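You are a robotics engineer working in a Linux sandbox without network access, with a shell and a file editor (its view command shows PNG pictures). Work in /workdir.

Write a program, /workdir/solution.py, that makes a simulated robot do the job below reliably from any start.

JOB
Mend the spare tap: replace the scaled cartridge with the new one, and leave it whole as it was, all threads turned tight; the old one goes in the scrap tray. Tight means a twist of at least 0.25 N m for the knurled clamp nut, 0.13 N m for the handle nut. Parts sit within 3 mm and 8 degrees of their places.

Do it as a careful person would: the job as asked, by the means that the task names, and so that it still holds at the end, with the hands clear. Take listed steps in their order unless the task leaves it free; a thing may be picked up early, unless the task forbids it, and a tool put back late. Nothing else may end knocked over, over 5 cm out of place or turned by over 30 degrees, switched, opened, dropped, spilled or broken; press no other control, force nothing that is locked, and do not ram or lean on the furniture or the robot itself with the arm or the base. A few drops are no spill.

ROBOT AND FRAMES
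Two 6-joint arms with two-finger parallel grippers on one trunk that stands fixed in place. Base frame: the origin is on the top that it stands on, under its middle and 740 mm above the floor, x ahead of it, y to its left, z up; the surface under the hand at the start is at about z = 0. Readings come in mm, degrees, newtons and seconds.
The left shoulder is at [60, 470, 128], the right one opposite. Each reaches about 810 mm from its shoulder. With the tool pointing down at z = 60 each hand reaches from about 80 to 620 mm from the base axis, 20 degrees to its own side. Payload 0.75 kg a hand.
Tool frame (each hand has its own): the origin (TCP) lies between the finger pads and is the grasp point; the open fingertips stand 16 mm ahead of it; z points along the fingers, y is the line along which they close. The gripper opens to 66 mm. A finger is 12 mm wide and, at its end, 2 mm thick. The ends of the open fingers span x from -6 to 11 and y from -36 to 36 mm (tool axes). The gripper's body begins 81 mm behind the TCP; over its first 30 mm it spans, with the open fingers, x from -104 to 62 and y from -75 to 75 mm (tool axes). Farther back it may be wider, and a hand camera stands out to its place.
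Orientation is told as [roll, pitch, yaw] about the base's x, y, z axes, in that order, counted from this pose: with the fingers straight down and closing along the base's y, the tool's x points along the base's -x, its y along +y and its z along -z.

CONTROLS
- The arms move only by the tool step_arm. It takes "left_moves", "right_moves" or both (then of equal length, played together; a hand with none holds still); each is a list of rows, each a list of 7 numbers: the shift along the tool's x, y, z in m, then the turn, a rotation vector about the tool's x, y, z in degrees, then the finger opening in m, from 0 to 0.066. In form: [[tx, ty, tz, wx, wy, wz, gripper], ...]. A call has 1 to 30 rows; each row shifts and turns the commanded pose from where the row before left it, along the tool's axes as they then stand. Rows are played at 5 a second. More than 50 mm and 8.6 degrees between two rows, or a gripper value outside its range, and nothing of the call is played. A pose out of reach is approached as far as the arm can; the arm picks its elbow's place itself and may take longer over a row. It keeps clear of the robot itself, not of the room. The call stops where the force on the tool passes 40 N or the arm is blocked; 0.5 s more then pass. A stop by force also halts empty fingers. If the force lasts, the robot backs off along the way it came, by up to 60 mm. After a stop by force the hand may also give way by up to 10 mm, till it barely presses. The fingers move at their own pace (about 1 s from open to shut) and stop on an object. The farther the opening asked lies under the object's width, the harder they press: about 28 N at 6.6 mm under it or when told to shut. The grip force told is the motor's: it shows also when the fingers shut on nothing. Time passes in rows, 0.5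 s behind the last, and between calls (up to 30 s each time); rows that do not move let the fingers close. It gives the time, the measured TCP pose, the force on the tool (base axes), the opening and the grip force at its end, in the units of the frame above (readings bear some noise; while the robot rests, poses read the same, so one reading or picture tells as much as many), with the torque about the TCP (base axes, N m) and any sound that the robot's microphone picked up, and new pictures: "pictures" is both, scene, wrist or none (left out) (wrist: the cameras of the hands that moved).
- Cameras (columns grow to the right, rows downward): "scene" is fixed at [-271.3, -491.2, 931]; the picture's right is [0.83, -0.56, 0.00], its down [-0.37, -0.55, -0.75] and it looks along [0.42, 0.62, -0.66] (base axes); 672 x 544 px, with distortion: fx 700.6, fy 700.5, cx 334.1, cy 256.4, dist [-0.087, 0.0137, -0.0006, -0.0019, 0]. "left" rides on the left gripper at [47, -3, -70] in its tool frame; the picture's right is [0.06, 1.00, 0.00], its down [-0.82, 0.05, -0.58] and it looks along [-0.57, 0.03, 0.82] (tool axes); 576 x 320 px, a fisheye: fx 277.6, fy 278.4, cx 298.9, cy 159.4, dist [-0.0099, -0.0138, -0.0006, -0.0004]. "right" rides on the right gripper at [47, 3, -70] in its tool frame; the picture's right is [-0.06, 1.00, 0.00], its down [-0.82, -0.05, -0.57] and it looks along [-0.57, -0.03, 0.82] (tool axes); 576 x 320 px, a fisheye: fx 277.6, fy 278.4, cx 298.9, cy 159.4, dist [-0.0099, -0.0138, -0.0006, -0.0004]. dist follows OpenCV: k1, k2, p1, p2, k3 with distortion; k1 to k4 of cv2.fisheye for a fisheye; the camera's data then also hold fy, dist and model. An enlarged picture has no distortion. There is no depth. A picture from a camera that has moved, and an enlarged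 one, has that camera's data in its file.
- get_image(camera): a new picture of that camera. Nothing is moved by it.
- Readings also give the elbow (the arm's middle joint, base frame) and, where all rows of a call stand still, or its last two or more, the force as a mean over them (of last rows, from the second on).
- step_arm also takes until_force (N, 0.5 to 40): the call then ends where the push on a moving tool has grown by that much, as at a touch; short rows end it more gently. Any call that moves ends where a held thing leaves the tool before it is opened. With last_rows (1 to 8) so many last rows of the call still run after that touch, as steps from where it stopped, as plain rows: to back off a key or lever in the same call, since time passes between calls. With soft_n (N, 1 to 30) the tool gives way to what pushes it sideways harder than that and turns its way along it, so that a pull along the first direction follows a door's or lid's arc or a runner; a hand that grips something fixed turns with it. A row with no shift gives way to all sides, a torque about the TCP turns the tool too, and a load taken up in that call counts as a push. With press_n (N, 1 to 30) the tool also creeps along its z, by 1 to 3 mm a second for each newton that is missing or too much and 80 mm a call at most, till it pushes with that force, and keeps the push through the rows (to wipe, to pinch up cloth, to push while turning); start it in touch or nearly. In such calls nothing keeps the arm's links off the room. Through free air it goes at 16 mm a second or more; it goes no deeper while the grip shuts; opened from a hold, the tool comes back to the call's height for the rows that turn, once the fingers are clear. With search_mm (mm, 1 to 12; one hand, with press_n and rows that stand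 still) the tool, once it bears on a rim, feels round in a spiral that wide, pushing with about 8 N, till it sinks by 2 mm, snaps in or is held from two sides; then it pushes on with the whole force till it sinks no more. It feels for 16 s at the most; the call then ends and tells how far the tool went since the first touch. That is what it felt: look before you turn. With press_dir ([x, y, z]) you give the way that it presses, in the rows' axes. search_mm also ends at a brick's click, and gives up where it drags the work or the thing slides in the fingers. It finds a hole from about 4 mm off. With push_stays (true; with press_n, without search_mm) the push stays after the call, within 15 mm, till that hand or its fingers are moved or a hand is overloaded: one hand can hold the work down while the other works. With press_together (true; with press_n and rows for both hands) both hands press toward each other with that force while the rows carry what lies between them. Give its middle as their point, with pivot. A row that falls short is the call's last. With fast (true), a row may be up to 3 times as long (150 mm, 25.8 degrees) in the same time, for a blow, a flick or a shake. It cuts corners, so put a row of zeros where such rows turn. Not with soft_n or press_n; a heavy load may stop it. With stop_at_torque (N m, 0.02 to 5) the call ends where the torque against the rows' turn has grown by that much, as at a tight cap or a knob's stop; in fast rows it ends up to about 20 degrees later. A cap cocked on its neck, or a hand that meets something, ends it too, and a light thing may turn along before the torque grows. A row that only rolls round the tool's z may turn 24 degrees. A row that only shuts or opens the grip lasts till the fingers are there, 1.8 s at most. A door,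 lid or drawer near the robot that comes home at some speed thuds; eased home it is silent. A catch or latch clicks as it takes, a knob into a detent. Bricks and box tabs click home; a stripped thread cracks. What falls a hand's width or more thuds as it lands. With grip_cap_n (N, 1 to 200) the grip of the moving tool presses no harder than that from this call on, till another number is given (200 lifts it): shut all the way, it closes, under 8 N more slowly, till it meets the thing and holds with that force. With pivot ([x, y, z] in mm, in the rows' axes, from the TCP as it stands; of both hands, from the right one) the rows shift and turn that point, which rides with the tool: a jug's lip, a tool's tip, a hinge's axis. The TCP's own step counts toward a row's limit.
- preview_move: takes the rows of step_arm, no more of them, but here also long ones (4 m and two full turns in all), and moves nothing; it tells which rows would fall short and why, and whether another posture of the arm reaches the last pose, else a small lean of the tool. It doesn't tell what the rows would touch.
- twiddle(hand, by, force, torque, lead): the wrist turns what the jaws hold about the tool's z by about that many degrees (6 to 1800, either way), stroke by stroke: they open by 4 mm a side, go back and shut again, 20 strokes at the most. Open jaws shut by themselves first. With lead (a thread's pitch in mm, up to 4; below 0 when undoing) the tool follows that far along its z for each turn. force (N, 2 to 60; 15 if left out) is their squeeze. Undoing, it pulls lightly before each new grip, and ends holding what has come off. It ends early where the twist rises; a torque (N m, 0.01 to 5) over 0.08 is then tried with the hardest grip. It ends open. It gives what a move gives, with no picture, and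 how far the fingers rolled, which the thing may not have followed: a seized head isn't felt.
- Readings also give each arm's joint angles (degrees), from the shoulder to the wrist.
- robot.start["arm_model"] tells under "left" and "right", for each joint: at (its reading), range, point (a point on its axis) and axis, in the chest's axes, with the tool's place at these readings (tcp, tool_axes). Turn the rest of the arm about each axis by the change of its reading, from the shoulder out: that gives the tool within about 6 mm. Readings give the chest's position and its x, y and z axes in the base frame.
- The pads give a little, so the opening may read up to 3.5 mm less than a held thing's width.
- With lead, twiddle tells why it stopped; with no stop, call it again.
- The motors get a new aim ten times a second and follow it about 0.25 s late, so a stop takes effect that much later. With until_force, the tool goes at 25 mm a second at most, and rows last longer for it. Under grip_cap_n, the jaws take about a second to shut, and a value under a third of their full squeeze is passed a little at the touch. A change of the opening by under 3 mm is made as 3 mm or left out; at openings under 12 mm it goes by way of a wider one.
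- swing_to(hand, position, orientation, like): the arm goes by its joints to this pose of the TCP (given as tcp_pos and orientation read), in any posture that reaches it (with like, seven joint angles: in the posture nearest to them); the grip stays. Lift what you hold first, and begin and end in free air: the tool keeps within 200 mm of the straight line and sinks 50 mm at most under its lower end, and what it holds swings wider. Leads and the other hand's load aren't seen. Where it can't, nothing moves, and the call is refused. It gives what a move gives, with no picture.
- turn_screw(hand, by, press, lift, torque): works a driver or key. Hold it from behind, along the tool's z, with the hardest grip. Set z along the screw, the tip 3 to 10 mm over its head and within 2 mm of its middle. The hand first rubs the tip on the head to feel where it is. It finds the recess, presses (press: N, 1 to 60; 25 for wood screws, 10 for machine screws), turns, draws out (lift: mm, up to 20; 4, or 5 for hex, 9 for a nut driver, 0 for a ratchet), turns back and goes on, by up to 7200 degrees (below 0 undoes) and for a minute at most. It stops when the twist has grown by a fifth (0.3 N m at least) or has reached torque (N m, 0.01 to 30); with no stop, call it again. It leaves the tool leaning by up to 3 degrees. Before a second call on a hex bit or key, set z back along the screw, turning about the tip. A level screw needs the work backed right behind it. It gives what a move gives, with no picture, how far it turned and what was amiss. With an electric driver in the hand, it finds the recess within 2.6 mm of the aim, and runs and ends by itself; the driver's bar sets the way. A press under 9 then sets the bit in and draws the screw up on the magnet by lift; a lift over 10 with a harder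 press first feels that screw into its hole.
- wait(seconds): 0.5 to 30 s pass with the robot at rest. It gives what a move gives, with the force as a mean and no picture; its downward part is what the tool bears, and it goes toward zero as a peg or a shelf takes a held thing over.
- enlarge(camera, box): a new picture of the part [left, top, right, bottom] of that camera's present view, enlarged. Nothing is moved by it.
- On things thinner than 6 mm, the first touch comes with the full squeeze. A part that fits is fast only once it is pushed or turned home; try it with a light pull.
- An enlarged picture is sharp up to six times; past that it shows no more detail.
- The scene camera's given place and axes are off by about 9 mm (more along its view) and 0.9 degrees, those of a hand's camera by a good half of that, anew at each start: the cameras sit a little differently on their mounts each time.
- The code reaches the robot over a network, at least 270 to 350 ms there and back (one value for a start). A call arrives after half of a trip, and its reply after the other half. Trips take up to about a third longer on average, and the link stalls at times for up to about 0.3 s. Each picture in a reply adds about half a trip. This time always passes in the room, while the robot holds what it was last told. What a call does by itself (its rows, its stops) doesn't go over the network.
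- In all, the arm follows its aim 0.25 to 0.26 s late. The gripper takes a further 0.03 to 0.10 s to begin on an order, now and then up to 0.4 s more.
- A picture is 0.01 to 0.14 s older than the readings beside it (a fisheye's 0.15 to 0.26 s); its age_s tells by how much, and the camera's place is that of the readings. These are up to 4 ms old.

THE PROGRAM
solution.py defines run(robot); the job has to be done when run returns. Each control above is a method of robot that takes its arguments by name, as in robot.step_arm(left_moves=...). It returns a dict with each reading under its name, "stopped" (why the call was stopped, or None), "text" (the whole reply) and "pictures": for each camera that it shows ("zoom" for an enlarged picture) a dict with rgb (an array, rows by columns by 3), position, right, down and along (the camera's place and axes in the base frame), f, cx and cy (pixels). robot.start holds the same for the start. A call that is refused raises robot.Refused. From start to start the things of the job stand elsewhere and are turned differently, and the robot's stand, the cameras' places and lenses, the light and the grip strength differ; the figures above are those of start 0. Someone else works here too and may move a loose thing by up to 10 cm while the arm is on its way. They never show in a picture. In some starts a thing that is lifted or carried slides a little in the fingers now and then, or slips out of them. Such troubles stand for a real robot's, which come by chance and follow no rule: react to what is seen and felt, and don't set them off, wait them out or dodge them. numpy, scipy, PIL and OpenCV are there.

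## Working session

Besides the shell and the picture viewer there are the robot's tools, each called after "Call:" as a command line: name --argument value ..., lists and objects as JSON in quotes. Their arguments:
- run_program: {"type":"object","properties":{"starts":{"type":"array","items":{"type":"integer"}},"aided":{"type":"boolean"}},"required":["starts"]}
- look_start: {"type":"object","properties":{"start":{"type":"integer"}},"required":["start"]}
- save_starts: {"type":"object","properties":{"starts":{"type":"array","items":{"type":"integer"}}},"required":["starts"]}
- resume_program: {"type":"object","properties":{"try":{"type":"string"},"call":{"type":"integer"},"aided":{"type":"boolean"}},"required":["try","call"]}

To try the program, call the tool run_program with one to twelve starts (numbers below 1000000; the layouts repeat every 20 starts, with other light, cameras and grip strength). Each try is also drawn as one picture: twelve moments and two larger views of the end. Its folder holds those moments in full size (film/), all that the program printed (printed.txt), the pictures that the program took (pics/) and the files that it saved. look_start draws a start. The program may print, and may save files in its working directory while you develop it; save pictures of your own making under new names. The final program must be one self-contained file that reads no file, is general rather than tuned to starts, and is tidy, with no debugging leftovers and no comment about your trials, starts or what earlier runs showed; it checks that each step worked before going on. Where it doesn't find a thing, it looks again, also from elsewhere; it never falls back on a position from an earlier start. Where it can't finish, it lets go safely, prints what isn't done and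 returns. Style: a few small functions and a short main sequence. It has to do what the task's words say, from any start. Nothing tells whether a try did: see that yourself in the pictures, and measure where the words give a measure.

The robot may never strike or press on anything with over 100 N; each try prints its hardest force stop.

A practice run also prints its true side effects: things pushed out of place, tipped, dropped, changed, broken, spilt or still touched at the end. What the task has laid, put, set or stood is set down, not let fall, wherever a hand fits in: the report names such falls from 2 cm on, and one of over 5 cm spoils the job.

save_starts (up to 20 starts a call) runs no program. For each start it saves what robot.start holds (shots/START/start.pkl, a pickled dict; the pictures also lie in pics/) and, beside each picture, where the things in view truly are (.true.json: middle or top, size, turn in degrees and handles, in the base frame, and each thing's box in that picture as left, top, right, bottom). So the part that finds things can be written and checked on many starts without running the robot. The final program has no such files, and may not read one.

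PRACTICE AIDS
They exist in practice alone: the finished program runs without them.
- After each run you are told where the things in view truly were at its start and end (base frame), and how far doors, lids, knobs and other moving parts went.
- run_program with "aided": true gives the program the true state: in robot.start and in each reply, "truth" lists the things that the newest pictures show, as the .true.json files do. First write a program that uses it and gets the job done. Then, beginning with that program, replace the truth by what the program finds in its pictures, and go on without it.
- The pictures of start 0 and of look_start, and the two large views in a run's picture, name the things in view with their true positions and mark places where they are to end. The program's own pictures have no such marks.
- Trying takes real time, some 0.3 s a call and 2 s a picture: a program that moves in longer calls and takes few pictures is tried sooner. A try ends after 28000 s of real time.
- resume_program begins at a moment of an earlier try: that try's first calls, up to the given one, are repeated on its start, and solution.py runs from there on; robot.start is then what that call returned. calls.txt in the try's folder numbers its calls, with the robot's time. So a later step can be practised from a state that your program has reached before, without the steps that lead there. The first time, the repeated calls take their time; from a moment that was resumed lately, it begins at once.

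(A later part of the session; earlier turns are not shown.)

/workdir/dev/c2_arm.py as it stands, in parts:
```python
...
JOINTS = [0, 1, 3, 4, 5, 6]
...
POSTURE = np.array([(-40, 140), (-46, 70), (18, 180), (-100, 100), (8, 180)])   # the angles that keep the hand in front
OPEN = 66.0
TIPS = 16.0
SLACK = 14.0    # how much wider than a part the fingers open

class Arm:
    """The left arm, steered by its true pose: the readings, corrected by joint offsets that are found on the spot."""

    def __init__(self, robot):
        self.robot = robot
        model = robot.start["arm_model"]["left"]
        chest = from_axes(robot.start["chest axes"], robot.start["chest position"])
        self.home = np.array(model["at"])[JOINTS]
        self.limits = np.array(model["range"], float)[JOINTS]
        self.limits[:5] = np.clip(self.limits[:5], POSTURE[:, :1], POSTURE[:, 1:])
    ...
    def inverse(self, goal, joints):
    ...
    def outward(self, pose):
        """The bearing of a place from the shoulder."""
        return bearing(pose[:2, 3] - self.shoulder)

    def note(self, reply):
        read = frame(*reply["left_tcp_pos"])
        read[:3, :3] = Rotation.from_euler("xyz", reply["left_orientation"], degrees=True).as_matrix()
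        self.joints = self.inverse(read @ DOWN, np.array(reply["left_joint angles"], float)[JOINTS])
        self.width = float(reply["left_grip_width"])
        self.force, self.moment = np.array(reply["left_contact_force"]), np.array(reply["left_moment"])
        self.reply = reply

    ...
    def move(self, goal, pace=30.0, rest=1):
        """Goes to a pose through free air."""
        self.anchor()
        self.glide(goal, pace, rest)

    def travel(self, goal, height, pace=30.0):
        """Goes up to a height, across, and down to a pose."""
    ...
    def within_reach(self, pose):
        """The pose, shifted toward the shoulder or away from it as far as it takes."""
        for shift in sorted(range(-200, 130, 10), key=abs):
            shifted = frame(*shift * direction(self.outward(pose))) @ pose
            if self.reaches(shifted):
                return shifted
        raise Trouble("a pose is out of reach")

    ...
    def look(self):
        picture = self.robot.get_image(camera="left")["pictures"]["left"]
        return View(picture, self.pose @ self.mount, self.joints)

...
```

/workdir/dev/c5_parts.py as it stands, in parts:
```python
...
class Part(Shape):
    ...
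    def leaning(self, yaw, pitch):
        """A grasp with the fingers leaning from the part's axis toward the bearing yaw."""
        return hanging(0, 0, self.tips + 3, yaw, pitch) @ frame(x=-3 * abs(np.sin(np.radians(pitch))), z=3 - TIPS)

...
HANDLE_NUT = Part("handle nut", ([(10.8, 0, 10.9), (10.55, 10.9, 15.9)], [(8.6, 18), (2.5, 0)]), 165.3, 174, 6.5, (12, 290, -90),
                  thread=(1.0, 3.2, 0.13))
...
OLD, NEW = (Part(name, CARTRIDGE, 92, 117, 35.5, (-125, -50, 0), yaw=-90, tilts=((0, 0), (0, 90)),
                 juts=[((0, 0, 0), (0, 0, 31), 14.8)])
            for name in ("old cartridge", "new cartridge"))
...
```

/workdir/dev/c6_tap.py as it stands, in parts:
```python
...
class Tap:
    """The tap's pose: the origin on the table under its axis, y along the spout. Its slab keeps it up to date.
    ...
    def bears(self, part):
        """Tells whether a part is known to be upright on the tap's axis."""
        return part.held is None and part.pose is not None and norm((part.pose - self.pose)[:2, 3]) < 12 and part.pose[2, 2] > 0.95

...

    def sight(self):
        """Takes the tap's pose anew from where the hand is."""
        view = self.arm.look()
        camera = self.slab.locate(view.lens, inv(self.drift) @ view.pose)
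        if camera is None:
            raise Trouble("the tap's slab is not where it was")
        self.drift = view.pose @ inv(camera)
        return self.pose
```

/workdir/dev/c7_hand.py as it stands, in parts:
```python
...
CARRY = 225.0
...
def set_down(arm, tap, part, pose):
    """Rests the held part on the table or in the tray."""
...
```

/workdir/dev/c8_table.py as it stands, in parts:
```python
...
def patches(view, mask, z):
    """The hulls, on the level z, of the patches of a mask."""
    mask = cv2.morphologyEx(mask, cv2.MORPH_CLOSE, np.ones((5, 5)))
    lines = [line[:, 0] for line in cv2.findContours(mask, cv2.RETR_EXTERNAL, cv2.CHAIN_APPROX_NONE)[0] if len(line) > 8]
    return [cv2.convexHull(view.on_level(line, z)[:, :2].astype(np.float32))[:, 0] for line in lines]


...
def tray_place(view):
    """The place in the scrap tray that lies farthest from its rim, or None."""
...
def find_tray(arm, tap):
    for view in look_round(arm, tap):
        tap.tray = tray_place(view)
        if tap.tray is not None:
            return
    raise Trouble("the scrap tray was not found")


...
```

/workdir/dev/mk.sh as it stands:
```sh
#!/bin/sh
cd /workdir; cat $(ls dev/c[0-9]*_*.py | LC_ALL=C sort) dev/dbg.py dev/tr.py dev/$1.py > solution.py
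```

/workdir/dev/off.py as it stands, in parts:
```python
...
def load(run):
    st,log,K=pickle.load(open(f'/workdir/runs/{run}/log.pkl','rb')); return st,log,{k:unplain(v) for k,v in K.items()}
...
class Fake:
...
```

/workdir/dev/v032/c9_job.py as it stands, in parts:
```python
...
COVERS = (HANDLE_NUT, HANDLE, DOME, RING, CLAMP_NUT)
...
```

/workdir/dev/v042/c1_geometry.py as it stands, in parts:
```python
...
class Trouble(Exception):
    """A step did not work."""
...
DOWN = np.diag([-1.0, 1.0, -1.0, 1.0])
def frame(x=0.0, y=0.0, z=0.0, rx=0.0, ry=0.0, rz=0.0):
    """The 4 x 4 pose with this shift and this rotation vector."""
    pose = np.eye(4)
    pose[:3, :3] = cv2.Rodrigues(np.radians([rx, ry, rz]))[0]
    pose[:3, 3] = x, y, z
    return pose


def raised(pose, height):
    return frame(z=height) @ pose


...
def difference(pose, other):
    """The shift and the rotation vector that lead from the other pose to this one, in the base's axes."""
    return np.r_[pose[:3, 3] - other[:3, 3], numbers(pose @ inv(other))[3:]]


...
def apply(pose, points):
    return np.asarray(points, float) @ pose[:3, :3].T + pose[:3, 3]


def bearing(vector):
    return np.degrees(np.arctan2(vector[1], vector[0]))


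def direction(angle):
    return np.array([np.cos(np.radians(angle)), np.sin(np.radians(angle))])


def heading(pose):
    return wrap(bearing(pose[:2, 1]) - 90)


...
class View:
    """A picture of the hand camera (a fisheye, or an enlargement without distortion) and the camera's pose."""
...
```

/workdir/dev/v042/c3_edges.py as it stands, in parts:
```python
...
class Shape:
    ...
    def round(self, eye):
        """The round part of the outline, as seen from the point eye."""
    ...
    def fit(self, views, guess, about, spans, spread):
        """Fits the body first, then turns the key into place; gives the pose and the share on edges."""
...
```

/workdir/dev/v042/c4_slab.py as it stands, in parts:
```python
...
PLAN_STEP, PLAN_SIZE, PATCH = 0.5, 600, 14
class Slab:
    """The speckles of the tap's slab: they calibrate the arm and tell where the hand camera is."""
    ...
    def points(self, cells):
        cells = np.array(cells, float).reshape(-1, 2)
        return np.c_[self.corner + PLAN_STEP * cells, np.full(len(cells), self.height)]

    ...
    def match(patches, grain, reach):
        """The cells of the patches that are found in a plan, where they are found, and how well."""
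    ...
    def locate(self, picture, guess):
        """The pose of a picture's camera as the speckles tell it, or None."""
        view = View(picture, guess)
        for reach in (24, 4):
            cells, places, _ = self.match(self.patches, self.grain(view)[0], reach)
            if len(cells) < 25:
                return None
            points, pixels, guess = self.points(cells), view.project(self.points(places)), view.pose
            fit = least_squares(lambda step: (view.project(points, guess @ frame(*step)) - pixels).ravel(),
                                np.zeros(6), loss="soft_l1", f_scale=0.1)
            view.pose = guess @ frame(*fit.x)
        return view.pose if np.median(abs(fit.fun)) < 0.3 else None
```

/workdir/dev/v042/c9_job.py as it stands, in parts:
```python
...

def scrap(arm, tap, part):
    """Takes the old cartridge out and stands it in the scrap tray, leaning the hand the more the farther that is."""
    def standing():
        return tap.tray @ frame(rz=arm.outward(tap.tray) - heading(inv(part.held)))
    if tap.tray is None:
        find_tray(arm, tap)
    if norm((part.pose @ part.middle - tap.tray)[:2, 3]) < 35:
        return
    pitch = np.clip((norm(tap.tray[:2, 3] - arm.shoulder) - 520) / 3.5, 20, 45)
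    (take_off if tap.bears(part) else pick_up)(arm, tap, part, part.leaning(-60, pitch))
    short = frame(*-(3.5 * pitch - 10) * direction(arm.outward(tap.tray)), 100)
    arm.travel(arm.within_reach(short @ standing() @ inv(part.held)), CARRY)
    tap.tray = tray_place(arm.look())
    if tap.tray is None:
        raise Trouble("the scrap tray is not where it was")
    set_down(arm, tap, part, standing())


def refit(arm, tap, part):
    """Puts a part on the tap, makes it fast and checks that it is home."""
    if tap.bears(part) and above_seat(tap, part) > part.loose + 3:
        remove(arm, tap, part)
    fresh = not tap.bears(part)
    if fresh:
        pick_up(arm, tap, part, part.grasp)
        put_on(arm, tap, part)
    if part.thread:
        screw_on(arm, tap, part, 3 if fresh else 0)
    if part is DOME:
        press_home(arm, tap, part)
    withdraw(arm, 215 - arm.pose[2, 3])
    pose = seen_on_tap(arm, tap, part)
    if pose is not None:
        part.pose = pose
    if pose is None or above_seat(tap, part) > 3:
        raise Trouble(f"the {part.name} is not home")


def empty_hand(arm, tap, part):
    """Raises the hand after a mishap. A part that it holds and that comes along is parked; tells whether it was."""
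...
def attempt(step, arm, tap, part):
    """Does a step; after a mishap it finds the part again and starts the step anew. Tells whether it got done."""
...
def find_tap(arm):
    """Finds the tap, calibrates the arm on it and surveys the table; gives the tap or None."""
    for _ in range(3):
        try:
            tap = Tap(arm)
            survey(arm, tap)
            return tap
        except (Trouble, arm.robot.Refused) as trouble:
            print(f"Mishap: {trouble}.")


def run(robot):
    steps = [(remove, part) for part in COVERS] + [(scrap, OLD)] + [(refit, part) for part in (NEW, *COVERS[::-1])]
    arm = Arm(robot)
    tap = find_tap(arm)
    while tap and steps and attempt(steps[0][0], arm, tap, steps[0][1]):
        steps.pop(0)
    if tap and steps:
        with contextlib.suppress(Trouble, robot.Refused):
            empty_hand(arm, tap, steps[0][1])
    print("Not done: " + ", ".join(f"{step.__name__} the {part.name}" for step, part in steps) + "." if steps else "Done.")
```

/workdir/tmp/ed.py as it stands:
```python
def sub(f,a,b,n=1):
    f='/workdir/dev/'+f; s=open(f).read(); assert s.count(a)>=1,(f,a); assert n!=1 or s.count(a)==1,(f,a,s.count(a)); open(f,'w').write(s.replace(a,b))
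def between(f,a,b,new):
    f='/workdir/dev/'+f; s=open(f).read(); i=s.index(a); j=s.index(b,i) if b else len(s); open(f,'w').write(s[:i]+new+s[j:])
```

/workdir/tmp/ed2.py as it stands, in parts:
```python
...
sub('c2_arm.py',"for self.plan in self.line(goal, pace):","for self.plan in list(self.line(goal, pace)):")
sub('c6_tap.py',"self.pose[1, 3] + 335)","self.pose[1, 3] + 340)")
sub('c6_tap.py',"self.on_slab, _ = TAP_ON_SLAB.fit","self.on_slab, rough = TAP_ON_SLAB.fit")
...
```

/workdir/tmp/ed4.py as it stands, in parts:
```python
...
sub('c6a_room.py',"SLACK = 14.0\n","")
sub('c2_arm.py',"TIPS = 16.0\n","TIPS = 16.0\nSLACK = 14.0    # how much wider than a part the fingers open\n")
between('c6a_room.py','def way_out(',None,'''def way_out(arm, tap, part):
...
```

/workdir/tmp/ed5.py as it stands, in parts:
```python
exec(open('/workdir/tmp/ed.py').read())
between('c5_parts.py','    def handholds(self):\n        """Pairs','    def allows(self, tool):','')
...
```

```bash
cd /workdir && sed -n 62,111p runs/046_start57/out.txt | grep -v "truth\|so far\|STATE" | cut -c1-150; python3 - <<'EOF'
import pickle
st,log,K=pickle.load(open('/workdir/runs/046_start57/log.pkl','rb'))
for i in list(range(272,280))+list(range(294,299)):
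    n,k,r=log[i]
    if n=='step_arm': print(i+1,len(k['left_moves']),r['left_tcp_pos'],r['left_orientation'],'F',r['left_contact_force'],'M',r['left_moment'],r['left_grip_width'],r['left_grip_force'])
EOF
```

```text
 inspect stop ring -> False n 211 t 408
 sink -> 0.42 n 216 t 415
set_down -> None n 220 t 422
    roll -306.9 Mz 0.02 F [ 1.4 -2.7  2.4] w 65.8 g 0.1 j7 -160.2
 sight -> [265.97 151.29  -1.48   0.1    0.02  -0.17] n 225 t 436
 close_on -> None n 231 t 445
    roll 320.0 Mz -0.09 F [-1.7  2.3 -6.4] w 46.2 g 31.1 j7 158.7
    roll -319.3 Mz 0.01 F [-1.   1.3 -1.8] w 61.0 g 0.1 j7 -159.4
 sight -> [266.   151.73  -1.47   0.1   -0.07  -0.22] n 235 t 457
 close_on -> None n 240 t 465
    roll 320.0 Mz -0.03 F [-0.7  0.3  0.4] w 47.3 g 32.5 j7 158.4
    roll -319.1 Mz 0.00 F [ 0.5 -1.7 -0.4] w 61.3 g 0.1 j7 -159.9
 sight -> [266.25 151.73  -1.43   0.14  -0.05  -0.16] n 244 t 476
 close_on -> None n 257 t 494
    roll 320.0 Mz -0.05 F [-0.9  2.5  1.5] w 47.3 g 32.8 j7 159.4
    roll -319.9 Mz 0.00 F [ 0.3 -1.1  0.6] w 61.3 g 0.0 j7 -159.8
 sight -> [265.94 151.48  -1.39   0.07  -0.02  -0.16] n 261 t 505
 close_on -> None n 273 t 522
    roll 320.0 Mz -0.05 F [-1.7  1.5 -4. ] w 46.2 g 32.9 j7 159.3
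 loosen -> True n 278 t 532
  # 279 step_arm ['stopped in row 7 (left hand): the held thing left the tool; the commanded pose is now the measured one']
 take_off RAISES Trouble('the arm was stopped (stopped in row 7 (left hand): the held thing left the tool; the commanded pose is now the measured one)
Mishap: the arm was stopped (stopped in row 7 (left hand): the held thing left the tool; the commanded pose is now the measured one).
TROUBLE n 279 p [  0.73  -0.1  171.41] tilt [-0.22  0.03] yaw 102.4 F [ 2.2 -1.8  1.1] M [ 0.15  0.06 -0.16] w 8.4 dz 0.00
empty_hand clamp nut -> False n 283 t 540
  sight -> [266.42 151.17  -1.75   0.09  -0.05  -0.26] n 285 t 542
   fit 8 clamp nut off [-0.26 -0.36 -3.14  0.14  0.12  0.  ] share 0.89
 seen_on_tap clamp nut -> [266.05 150.64 110.2    0.23   0.07  -0.26] n 286 t 542
search clamp nut -> [266.05 150.64 110.2    0.23   0.07  -0.26] n 286 t 542
    roll -306.7 Mz 0.02 F [-0.3  0.3  0.3] w 66.1 g 0.1 j7 -160.4
 sight -> [266.03 151.59  -1.31   0.15  -0.05  -0.2 ] n 289 t 550
 close_on -> None n 297 t 562
  # 298 step_arm ['stopped in row 5 (left hand): the held thing left the tool; the commanded pose is now the measured one']
 take_off RAISES Trouble('the arm was stopped (stopped in row 5 (left hand): the held thing left the tool; the commanded pose is now the measured one)
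Mishap: the arm was stopped (stopped in row 5 (left hand): the held thing left the tool; the commanded pose is now the measured one).
TROUBLE n 298 p [ 23.05  16.37 139.21] tilt [0.12 2.16] yaw -135.4 F [-0.2  0.5 -0.7] M [-0.23 -0.08  0.01] w 0.0 dz 0.00
empty_hand clamp nut -> False n 302 t 572
  sight -> [265.68 153.13  -1.37   0.09  -0.06   1.23] n 306 t 582
   fit 9 clamp nut off [-0.3  -0.46 -3.28  0.13  0.07  0.  ] share 0.89
 seen_on_tap clamp nut -> [265.26 152.49 110.45   0.21   0.01   1.23] n 307 t 582
search clamp nut -> [265.26 152.49 110.45   0.21   0.01   1.23] n 307 t 582
    roll -308.5 Mz -0.02 F [ 1.5 -1.9  1.5] w 66.1 g 0.0 j7 -160.2
 sight -> [265.22 153.37  -1.41   0.09  -0.     1.32] n 310 t 590
 close_on -> None n 325 t 611
    roll 320.0 Mz -0.07 F [-2.4  4.4  1. ] w 47.6 g 32.8 j7 159.1
 loosen -> True n 331 t 622
take_off -> None n 333 t 628
273 2 [269.5, 150.8, 136.1] [-0.6, 1.0, 142.2] F [1.1, -3.6, -0.1] M [0.3, 0.13, -0.01] 46.2 32.5
274 21 [269.2, 150.9, 137.0] [-1.1, 0.4, 101.9] F [-1.7, 1.5, -4.0] M [-0.16, -0.2, -0.05] 46.2 32.9
275 2 [269.2, 150.7, 137.4] [-1.2, 0.4, 102.2] F [-1.1, 1.1, -4.2] M [-0.21, -0.09, 0.0] 46.2 33.1
276 2 [269.3, 150.9, 138.0] [-1.2, 0.3, 102.3] F [0.4, -0.3, -5.6] M [-0.25, -0.1, 0.02] 46.2 33.3
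277 2 [269.2, 150.8, 139.6] [-1.1, 0.3, 102.3] F [-0.1, 0.6, -5.4] M [-0.2, -0.1, -0.03] 46.2 32.3
278 2 [269.1, 150.8, 141.3] [-1.1, 0.2, 102.3] F [-0.6, 1.4, -5.5] M [-0.2, -0.11, -0.01] 46.2 32.6
279 7 [270.2, 150.8, 171.0] [-1.2, 0.2, 101.6] F [2.2, -1.8, 1.1] M [0.15, 0.06, -0.16] 8.4 33.0
295 2 [270.3, 149.7, 136.8] [-0.9, 1.0, 142.2] F [0.6, -1.3, -2.1] M [-0.08, -0.09, -0.03] 66.1 0.0
296 2 [269.5, 150.4, 137.2] [-0.9, 0.7, 142.2] F [-0.6, 1.2, -2.7] M [-0.12, -0.17, -0.02] 66.1 0.2
297 2 [269.7, 150.5, 137.3] [-0.9, 0.7, 142.3] F [1.3, -0.5, -0.6] M [0.19, 0.0, -0.01] 47.0 33.3
298 21 [292.6, 167.2, 139.0] [0.7, 3.0, -136.3] F [-0.2, 0.5, -0.7] M [-0.23, -0.08, 0.01] 0.0 23.5
```

Call:
save_starts --starts '[500,501,502,503,504,505,506,507,508,509,510,511,512,513,514,515,516,517,518,519]'

```text
shots/500: start.pkl, pics/000_scene.true.json, pics/000_right.true.json, pics/000_left.true.json
shots/501: start.pkl, pics/000_scene.true.json, pics/000_right.true.json, pics/000_left.true.json
shots/502: start.pkl, pics/000_scene.true.json, pics/000_right.true.json, pics/000_left.true.json
shots/503: start.pkl, pics/000_scene.true.json, pics/000_right.true.json, pics/000_left.true.json
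shots/504: start.pkl, pics/000_scene.true.json, pics/000_right.true.json, pics/000_left.true.json
shots/505: start.pkl, pics/000_scene.true.json, pics/000_right.true.json, pics/000_left.true.json
shots/506: start.pkl, pics/000_scene.true.json, pics/000_right.true.json, pics/000_left.true.json
shots/507: start.pkl, pics/000_scene.true.json, pics/000_right.true.json, pics/000_left.true.json
shots/508: start.pkl, pics/000_scene.true.json, pics/000_right.true.json, pics/000_left.true.json
shots/509: start.pkl, pics/000_scene.true.json, pics/000_right.true.json, pics/000_left.true.json
shots/510: start.pkl, pics/000_scene.true.json, pics/000_right.true.json, pics/000_left.true.json
shots/511: start.pkl, pics/000_scene.true.json, pics/000_right.true.json, pics/000_left.true.json
shots/512: start.pkl, pics/000_scene.true.json, pics/000_right.true.json, pics/000_left.true.json
shots/513: start.pkl, pics/000_scene.true.json, pics/000_right.true.json, pics/000_left.true.json
shots/514: start.pkl, pics/000_scene.true.json, pics/000_right.true.json, pics/000_left.true.json
shots/515: start.pkl, pics/000_scene.true.json, pics/000_right.true.json, pics/000_left.true.json
shots/516: start.pkl, pics/000_scene.true.json, pics/000_right.true.json, pics/000_left.true.json
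shots/517: start.pkl, pics/000_scene.true.json, pics/000_right.true.json, pics/000_left.true.json
shots/518: start.pkl, pics/000_scene.true.json, pics/000_right.true.json, pics/000_left.true.json
shots/519: start.pkl, pics/000_scene.true.json, pics/000_right.true.json, pics/000_left.true.json
```

```bash
cd /workdir && python3 - <<'EOF'
import pickle,glob,json
for d in sorted(glob.glob('shots/5??/start.pkl'),key=lambda s:int(s.split('/')[1])):
    st=pickle.load(open(d,'rb'))
    T={t['name']:t for f in glob.glob(d[:-9]+'pics/*.true.json') for t in (lambda j: j if isinstance(j,list) else j.get('things',[]))(json.load(open(f)))}
    c=lambda n: T[n].get('centre') if n in T else None
    print(d[6:9],'R',st['right_tcp_pos'],st['right_orientation'],'L',st['left_tcp_pos'],st['left_orientation'],c('handle nut'),c('new cartridge'))
EOF
```

```text
500 R [300.5, -470.3, 325.2] [-0.1, 0.6, 0.1] L [350.7, 388.4, 292.6] [0.2, 0.8, 0.0] [270.0, 203.0, 174.0] [69.0, 69.0, 41.0]
501 R [300.8, -469.9, 325.2] [-0.1, 0.7, 0.0] L [377.9, 410.4, 292.9] [0.2, 0.7, 0.0] [270.0, 153.0, 174.0] [110.0, 24.0, 41.0]
502 R [300.8, -470.0, 325.0] [-0.1, 0.7, 0.2] L [304.8, 286.8, 293.0] [0.4, 0.6, 0.0] [320.0, 203.0, 174.0] [136.0, 37.0, 41.0]
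503 R [300.9, -469.7, 325.1] [0.0, 0.7, 0.2] L [282.8, 212.3, 324.0] [0.5, 0.5, -0.1] [270.0, 153.0, 174.0] [224.0, -13.0, 41.0]
504 R [300.6, -470.3, 325.0] [-0.1, 0.7, -0.2] L [308.5, 365.8, 347.1] [0.3, 0.6, 0.0] [270.0, 153.0, 174.0] [154.0, 23.0, 41.0]
505 R [300.7, -470.2, 325.0] [-0.1, 0.7, 0.0] L [325.7, 441.4, 293.0] [0.2, 0.7, 0.0] [270.0, 203.0, 174.0] [170.0, 42.0, 41.0]
506 R [300.8, -469.5, 325.3] [0.0, 0.6, -0.1] L [300.7, 291.1, 321.5] [0.5, 0.5, -0.1] [270.0, 153.0, 174.0] [128.0, -53.0, 41.0]
507 R [284.3, -52.6, 291.1] [-0.8, 0.4, 0.2] L [286.3, 207.6, 292.6] [0.6, 0.5, -0.1] [320.0, 153.0, 174.0] [264.0, -24.0, 41.0]
508 R [300.6, -470.4, 325.0] [-0.1, 0.7, 0.1] L [341.4, 481.8, 293.1] [0.1, 0.7, 0.0] [270.0, 203.0, 174.0] [340.0, 70.0, 41.0]
509 R [300.8, -470.0, 325.2] [0.0, 0.6, 0.2] L [303.2, 362.7, 293.0] [0.4, 0.6, 0.0] [320.0, 203.0, 174.0] [312.0, 60.0, 41.0]
510 R [300.5, -469.5, 325.2] [0.1, 0.6, -0.1] L [331.1, 368.0, 328.5] [0.3, 0.6, -0.1] [320.0, 203.0, 174.0] [228.0, 84.0, 41.0]
511 R [279.4, -72.8, 291.5] [-0.7, 0.4, 0.4] L [293.5, 197.1, 292.2] [0.6, 0.6, -0.1] [320.0, 153.0, 174.0] [317.0, -165.0, 41.0]
512 R [300.9, -469.8, 325.0] [0.1, 0.6, 0.2] L [287.5, 304.3, 341.5] [0.5, 0.5, -0.1] [270.0, 153.0, 174.0] [116.0, 133.0, 41.0]
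513 R [287.9, -38.2, 290.7] [0.8, -0.4, 0.3] L [327.4, 260.1, 292.6] [0.5, 0.6, -0.2] [270.0, 153.0, 174.0] [165.0, -1.0, 41.0]
514 R [300.5, -470.4, 324.7] [-0.1, 0.8, -0.2] L [300.2, 364.8, 331.0] [0.4, 0.6, -0.1] [270.0, 203.0, 174.0] [148.0, 34.0, 41.0]
515 R [300.8, -469.6, 325.1] [0.0, 0.7, 0.2] L [319.6, 377.7, 293.0] [0.1, 0.8, 0.0] [270.0, 153.0, 174.0] [171.0, 22.0, 41.0]
516 R [300.8, -469.8, 325.5] [0.0, 0.6, -0.1] L [317.5, 378.8, 293.5] [0.2, 0.7, 0.0] [270.0, 203.0, 174.0] [135.0, 90.0, 41.0]
517 R [300.4, -469.7, 325.4] [0.0, 0.7, -0.1] L [275.8, 314.8, 342.2] [0.5, 0.6, 0.0] [270.0, 153.0, 174.0] [244.0, -3.0, 41.0]
518 R [300.6, -470.0, 324.8] [-0.1, 0.7, 0.2] L [339.2, 429.9, 331.9] [0.1, 0.7, 0.1] [270.0, 153.0, 174.0] [101.0, 46.0, 41.0]
519 R [300.7, -470.0, 325.2] [-0.1, 0.6, 0.0] L [302.1, 289.5, 314.7] [0.5, 0.6, 0.0] [270.0, 153.0, 174.0] [100.0, 96.0, 41.0]
```

```bash
cd /workdir && for d in runs/046_*; do echo -n "${d#runs/046_}: "; awk '/roll/{m=$4; a=$2; if(m>0.08&&a<0){s=s sprintf("%s ",m); t+=a}} /screw_on/{n=split(s,x," "); printf "%s [%d deg]: ",$2,t; for(i=(n>9?n-8:1);i<=n;i++) printf "%s ",x[i]; printf "| "; s=""; t=0}' $d/out.txt; echo; done; grep -B3 -A3 "screw_on" runs/046_start50/out.txt | cut -c1-140
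```

```text
start48: clamp [-23 deg]: 0.20 0.30 0.40 0.44 0.52 | handle [-35 deg]: 0.16 0.21 0.22 0.24 0.25 0.21 0.27 0.23 0.23 | 
start49: clamp [-36 deg]: 0.09 0.28 0.33 0.41 0.47 | handle [-26 deg]: 0.13 0.21 0.30 | 
start50: clamp [-68 deg]: 0.09 0.10 0.09 0.18 0.33 0.44 0.52 | handle [-39 deg]: 0.11 0.16 0.23 0.23 0.27 0.29 | 
start51: 
start52: clamp [-353 deg]: 0.09 0.25 0.34 0.41 0.20 0.20 0.14 0.56 | handle [-44 deg]: 0.25 0.23 0.23 0.23 0.24 0.19 0.22 0.19 0.28 | 
start53: clamp [-64 deg]: 0.11 0.09 0.18 0.28 0.13 0.35 0.41 0.49 | handle [-45 deg]: 0.13 0.16 0.14 0.20 0.25 0.21 0.31 | 
start54: clamp [-71 deg]: 0.09 0.11 0.10 0.09 0.53 | handle [-47 deg]: 0.15 0.22 0.20 0.24 0.26 0.20 0.23 0.24 0.22 | 
start55: clamp [-402 deg]: 0.15 0.10 0.09 0.11 0.12 0.11 0.46 | handle [-365 deg]: 0.16 0.18 0.21 0.21 0.23 0.17 0.16 0.24 0.30 | 
start56: clamp [-35 deg]: 0.24 0.28 0.36 0.34 0.32 0.16 0.23 0.42 0.46 | handle [-40 deg]: 0.11 0.11 0.20 0.28 | 
start57: clamp [-21 deg]: 0.30 0.33 0.45 0.52 | handle [-47 deg]: 0.19 0.19 0.16 0.18 0.22 0.24 0.25 0.26 0.30 | 
start58: clamp [-339 deg]: 0.11 0.33 0.39 0.46 | handle [-44 deg]: 0.12 0.16 0.19 0.13 0.28 | 
start59: clamp [-41 deg]: 0.12 0.17 0.29 0.36 0.42 0.55 | handle [-42 deg]: 0.18 0.17 0.18 0.09 0.28 | 
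    roll -4.2 Mz 0.33 F [-1.9 -0.8  2.1] w 46.2 g 33.1 j7 26.1
    roll -2.0 Mz 0.44 F [ 2.1 -2.7  3.4] w 46.2 g 32.4 j7 24.3
    roll -2.0 Mz 0.52 F [ 0.5 -1.6  2.7] w 46.2 g 33.1 j7 22.9
screw_on clamp nut 3 -> None n 466 t 887
 sight -> [326.46 210.86  -0.74   0.05   0.05   0.42] n 472 t 899
  fit 22 clamp nut off [-0.28 -0.47 -7.65  0.07  0.02  0.  ] share 0.91
seen_on_tap clamp nut -> [326.28 210.3  106.72   0.12   0.07   0.42] n 473 t 899
--
    roll -2.0 Mz 0.23 F [ 2.  -3.3 -0.1] w 20.5 g 33.2 j7 19.9
    roll -2.0 Mz 0.27 F [ 1.  -0.6 -0.2] w 20.5 g 32.7 j7 18.1
    roll -2.0 Mz 0.29 F [ 1.3 -2.1  0. ] w 20.5 g 33.3 j7 16.2
screw_on handle nut 3 -> None n 724 t 1305
 sight -> [326.86 210.9   -0.96   0.04   0.06   0.39] n 730 t 1317
  fit 46 handle nut off [-0.3  -0.84 -2.98  0.29 -0.05  0.  ] share 0.64
seen_on_tap handle nut -> [326.75 209.96 165.71   0.32   0.02   0.38] n 731 t 1317
```

```bash
cd /workdir && cat > tmp/ed6.py <<'EOF'
exec(open('/workdir/tmp/ed.py').read())
sub('c2_arm.py','''        read = frame(*reply["left_tcp_pos"])
        read[:3, :3] = Rotation.from_euler("xyz", reply["left_orientation"], degrees=True).as_matrix()
        self.joints = self.inverse(read @ DOWN, np.array(reply["left_joint angles"], float)[JOINTS])
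''','''        self.joints = self.inverse(read_pose(reply, "left"), np.array(reply["left_joint angles"], float)[JOINTS])
''')
sub('c2_arm.py','''class Arm:
''','''def read_pose(reply, hand):
    pose = frame(*reply[f"{hand}_tcp_pos"])
    pose[:3, :3] = Rotation.from_euler("xyz", reply[f"{hand}_orientation"], degrees=True).as_matrix()
    return pose @ DOWN


def stow_right_arm(robot):
    """Takes the right hand, which is not needed, out of the left one's way."""
    way = apply(inv(read_pose(robot.wait(seconds=0.5), "right")), STOWED)
    reply = robot.step_arm(right_moves=[[*(way / 20000).tolist(), 0, 0, 0, OPEN / 1000]] * 20)
    if norm(np.subtract(reply["right_tcp_pos"], STOWED)) > 80:
        raise Trouble("the right arm is in the way")


class Arm:
''')
sub('c2_arm.py','OPEN = 66.0\n','STOWED = (300, -470, 325)\nOPEN = 66.0\n')
sub('c9_job.py','''            tap = Tap(arm)
''','''            stow_right_arm(arm.robot)
            tap = Tap(arm)
''')
between('c9_job.py','def scrap(','def refit(','''def in_tray(tap, part):
    return norm((part.pose @ part.middle - tap.tray)[:2, 3]) < 35


def scrap(arm, tap, part):
    """Takes the old cartridge out and stands it in the scrap tray, leaning the hand the more the farther that is."""
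    def standing():
        return tap.tray @ frame(rz=arm.outward(tap.tray) - heading(inv(part.held)))
    if tap.tray is None:
        find_tray(arm, tap)
    if in_tray(tap, part):
        return
    pitch = np.clip((norm(tap.tray[:2, 3] - arm.shoulder) - 520) / 3.5, 20, 45)
    (take_off if tap.bears(part) else pick_up)(arm, tap, part, part.leaning(-60, pitch))
    short = frame(*-(3.5 * pitch - 10) * direction(arm.outward(tap.tray)), 100)
    arm.travel(arm.within_reach(short @ standing() @ inv(part.held)), CARRY)
    tap.tray = tray_place(arm.look())
    if tap.tray is None:
        raise Trouble("the scrap tray is not where it was")
    set_down(arm, tap, part, standing())
    find_tray(arm, tap)
    if not in_tray(tap, part):
        raise Trouble(f"the {part.name} is not in the tray")


''')
between('c9_job.py','def run(robot):',None,'''def stand_clear(arm, tap, part):
    """Puts down what the hand may still hold, and raises it."""
    with contextlib.suppress(Trouble, arm.robot.Refused):
        empty_hand(arm, tap, part)
    with contextlib.suppress(Trouble, arm.robot.Refused):
        arm.move(arm.within_reach(raised(arm.pose, 310 - arm.pose[2, 3])))


def run(robot):
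    steps = [(remove, part) for part in COVERS] + [(scrap, OLD)] + [(refit, part) for part in (NEW, *COVERS[::-1])]
    arm = Arm(robot)
    tap = find_tap(arm)
    while tap and steps and attempt(steps[0][0], arm, tap, steps[0][1]):
        steps.pop(0)
    if tap:
        stand_clear(arm, tap, steps[0][1] if steps else HANDLE_NUT)
    print("Not done: " + ", ".join(f"{step.__name__} the {part.name}" for step, part in steps) + "." if steps else "Done.")
''')
EOF
python3 tmp/ed6.py; python3 - <<'EOF'
exec(open('/workdir/dev/off.py').read())
import time
st,log,K=load('046_start50')
S=pickle.load(open('/workdir/runs/046_start50/state_cal.pkl','rb')); slab=Slab.__new__(Slab); slab.__dict__.update(S['slab'])
print(len(slab.patches), hasattr(cv2,'SIFT_create'), cv2.__version__)
print(sorted(os.listdir('/workdir/runs/046_start50/pics'))[:12])
EOF
```

```text
594 True 4.12.0
['000_left.json', '000_left.png', '000_right.json', '000_right.png', '000_scene.json', '000_scene.png', '002_left.json', '002_left.png', '004_left.json', '004_left.png', '006_zoom.json', '006_zoom.png']
```

```bash
cd /workdir && cat > tmp/ed7.py <<'EOF'
exec(open('/workdir/tmp/ed.py').read())
sub('c4_slab.py','''        return view.pose if np.median(abs(fit.fun)) < 0.3 else None
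''','''        return view.pose if np.median(abs(fit.fun)) < 0.3 else None

    def locate_far(self, picture, guess):
        """The same for a slab that has been shifted or turned a long way."""
        known, seen = np.zeros((PLAN_SIZE, PLAN_SIZE)), self.grain(View(picture, guess))[0]
        for (x, y), patch in self.patches.items():
            known[y - PATCH:y + PATCH + 1, x - PATCH:x + PATCH + 1] = patch
        (old, old_looks), (new, new_looks) = (cv2.SIFT_create().detectAndCompute(np.uint8(np.clip(128 + 50 * grain, 0, 255)), None)
                                              for grain in (known, seen))
        pairs = cv2.BFMatcher(crossCheck=True).match(old_looks, new_looks) if new else []
        if len(pairs) > 20:
            places = self.points([new[pair.trainIdx].pt for pair in pairs]), self.points([old[pair.queryIdx].pt for pair in pairs])
            back, _ = cv2.estimateAffinePartial2D(*(np.float32(points[:, :2]) for points in places), ransacReprojThreshold=1.5)
            return None if back is None else self.locate(picture, frame(*back[:, 2], rz=bearing(back[:, 0])) @ guess)
''')
between('c6_tap.py','    def sight(self):',None,'''    def sight(self):
        """Takes the tap's pose anew from where the hand is."""
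        view = self.arm.look()
        for locate in (self.slab.locate, self.slab.locate_far):
            before, camera = self.pose, locate(view.lens, inv(self.drift) @ view.pose)
            if camera is not None:
                self.drift = view.pose @ inv(camera)
                if norm(difference(self.pose, before)) < 15:
                    return self.pose
                break
        raise Trouble("the tap is not where it was")
''')
EOF
python3 tmp/ed7.py; python3 - <<'EOF'
exec(open('/workdir/dev/off.py').read())
import time,json
st,log,K=load('046_start50')
S=pickle.load(open('/workdir/runs/046_start50/state_cal.pkl','rb')); slab=Slab.__new__(Slab); slab.__dict__.update(S['slab'])
a=Arm(Fake(st)); a.__dict__.update(S['arm']); T=S['tap'][0]@S['tap'][1]
rng=np.random.default_rng(0)
files=sorted(glob.glob('/workdir/runs/046_start50/pics/*_left.png'))[25:60:3]
for f in files:
    n=int(os.path.basename(f)[:3]); 
    r=[r for _,_,r in log[:n] if 'left_joint angles' in r][-1]; a.note({**r,'text':''})
    pic={**a.lens,'rgb':cv2.imread(f)[...,::-1].copy()}; g=inv(S['tap'][0])@a.pose@a.mount
    c=slab.locate(pic,g); out=[]
    if c is None: print(n,'no slab'); continue
    for k in range(4):
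        M=T@frame(*rng.uniform(-70,70,2),rz=rng.uniform(-30,30))@inv(T); t=time.time()
        d=slab.locate_far(pic,M@g); out.append(None if d is None else round(float(norm(difference(d,c))),2))
    print(n,(inv(T)@a.pose)[:3,3],out,'%.1fs'%(time.time()-t))
EOF
```

```text
74 [  0.66  -0.89 191.9 ] [None, None, None, None] 0.8s
104 no slab
201 no slab
272 no slab
341 no slab
430 no slab
467 no slab
521 no slab
566 no slab
621 [  0.55   0.77 183.33] [None, None, None, None] 0.9s
668 [  0.03  -0.75 194.36] [None, None, None, None] 0.8s
731 no slab
```

```bash
cd /workdir && python3 - <<'EOF'
exec(open('/workdir/dev/off.py').read())
import time,json
st,log,K=load('046_start50')
S=pickle.load(open('/workdir/runs/046_start50/state_cal.pkl','rb')); slab=Slab.__new__(Slab); slab.__dict__.update(S['slab'])
a=Arm(Fake(st)); a.__dict__.update(S['arm']); T=S['tap'][0]@S['tap'][1]
rng=np.random.default_rng(0)
files=sorted(glob.glob('/workdir/runs/046_start50/pics/*_left.png'))
calls=[i+1 for i,l in enumerate(log) if l[0]=='get_image' and l[1]['camera']=='left']
print([os.path.basename(f)[:3] for f in files][:40],calls[:40],len(files),len(calls))
EOF
```

```text
['000', '002', '004', '008', '011', '014', '016', '019', '021', '024', '026', '029', '032', '036', '040', '045', '050', '052', '055', '057', '060', '062', '065', '067', '070', '074', '085', '094', '104', '133', '169', '201', '242', '262', '272', '286', '324', '341', '386', '415'] [2, 4, 7, 9, 11, 13, 15, 17, 19, 21, 23, 25, 28, 31, 35, 39, 41, 43, 45, 47, 49, 51, 53, 55, 58, 67, 74, 82, 108, 140, 169, 207, 226, 235, 248, 284, 300, 343, 370, 385] 63 62
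```

```bash
cd /workdir && python3 - <<'EOF'
exec(open('/workdir/dev/off.py').read())
import time,json
st,log,K=load('046_start50')
S=pickle.load(open('/workdir/runs/046_start50/state_cal.pkl','rb')); slab=Slab.__new__(Slab); slab.__dict__.update(S['slab'])
a=Arm(Fake(st)); a.__dict__.update(S['arm']); T=S['tap'][0]@S['tap'][1]
rng=np.random.default_rng(0)
files=sorted(glob.glob('/workdir/runs/046_start50/pics/*_left.png'))[1:]
calls=[i+1 for i,l in enumerate(log) if l[0]=='get_image' and l[1]['camera']=='left']
for f,n in list(zip(files,calls))[24:62:3]:
    r=[r for _,_,r in log[:n] if 'left_joint angles' in r][-1]; a.note({**r,'text':''})
    pic={**a.lens,'rgb':cv2.imread(f)[...,::-1].copy()}; g=inv(S['tap'][0])@a.pose@a.mount
    c=slab.locate(pic,g); out=[]
    if c is None: print(n,'no slab',(inv(T)@a.pose)[:3,3]); continue
    for k in range(4):
        M=T@frame(*rng.uniform(-70,70,2),rz=rng.uniform(-30,30))@inv(T); t=time.time()
        d=slab.locate_far(pic,M@g); out.append(None if d is None else round(float(norm(difference(d,c))),2))
    print(n,(inv(T)@a.pose)[:3,3],out,'%.1fs'%(time.time()-t))
EOF
```

```text
58 [ -1.14  -1.32 221.52] [0.01, 0.06, 0.05, 0.02] 1.1s
82 [ -0.13  -0.11 191.25] [0.0, 0.01, 0.01, 0.01] 1.1s
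169 [ -1.11  -1.13 190.63] [0.01, 0.0, 0.0, 0.0] 1.4s
235 [ -1.35  -0.77 132.25] [0.0, 0.0, 0.0, 0.0] 1.4s
300 no slab [   9.96 -146.33  156.95]
385 [  0.32  -1.18 216.77] [0.03, 0.0, 0.01, 0.01] 1.3s
420 [ -0.45  -0.75 133.15] [0.01, 0.01, 0.0, 0.0] 1.0s
472 [  0.13  -1.08 219.15] [0.01, 0.01, 0.01, 0.01] 1.2s
516 [ -0.3    0.67 213.91] [0.01, 0.01, 0.01, 0.01] 1.4s
569 [  0.28  -3.42 166.12] [0.01, 0.0, 0.02, 0.0] 1.2s
615 [  0.76  -0.53 203.52] [0.01, 0.0, 0.0, 0.01] 0.9s
676 [  0.5   -1.35 192.75] [0.02, 0.02, 0.02, 0.02] 1.3s
706 [ -0.66  -0.11 184.94] [0.02, 0.0, 0.01, 0.01] 1.1s
```

```bash
cd /workdir && sh dev/mk.sh e10 && python3 -c "import ast;ast.parse(open('solution.py').read())"
```

```text
(no output)
```

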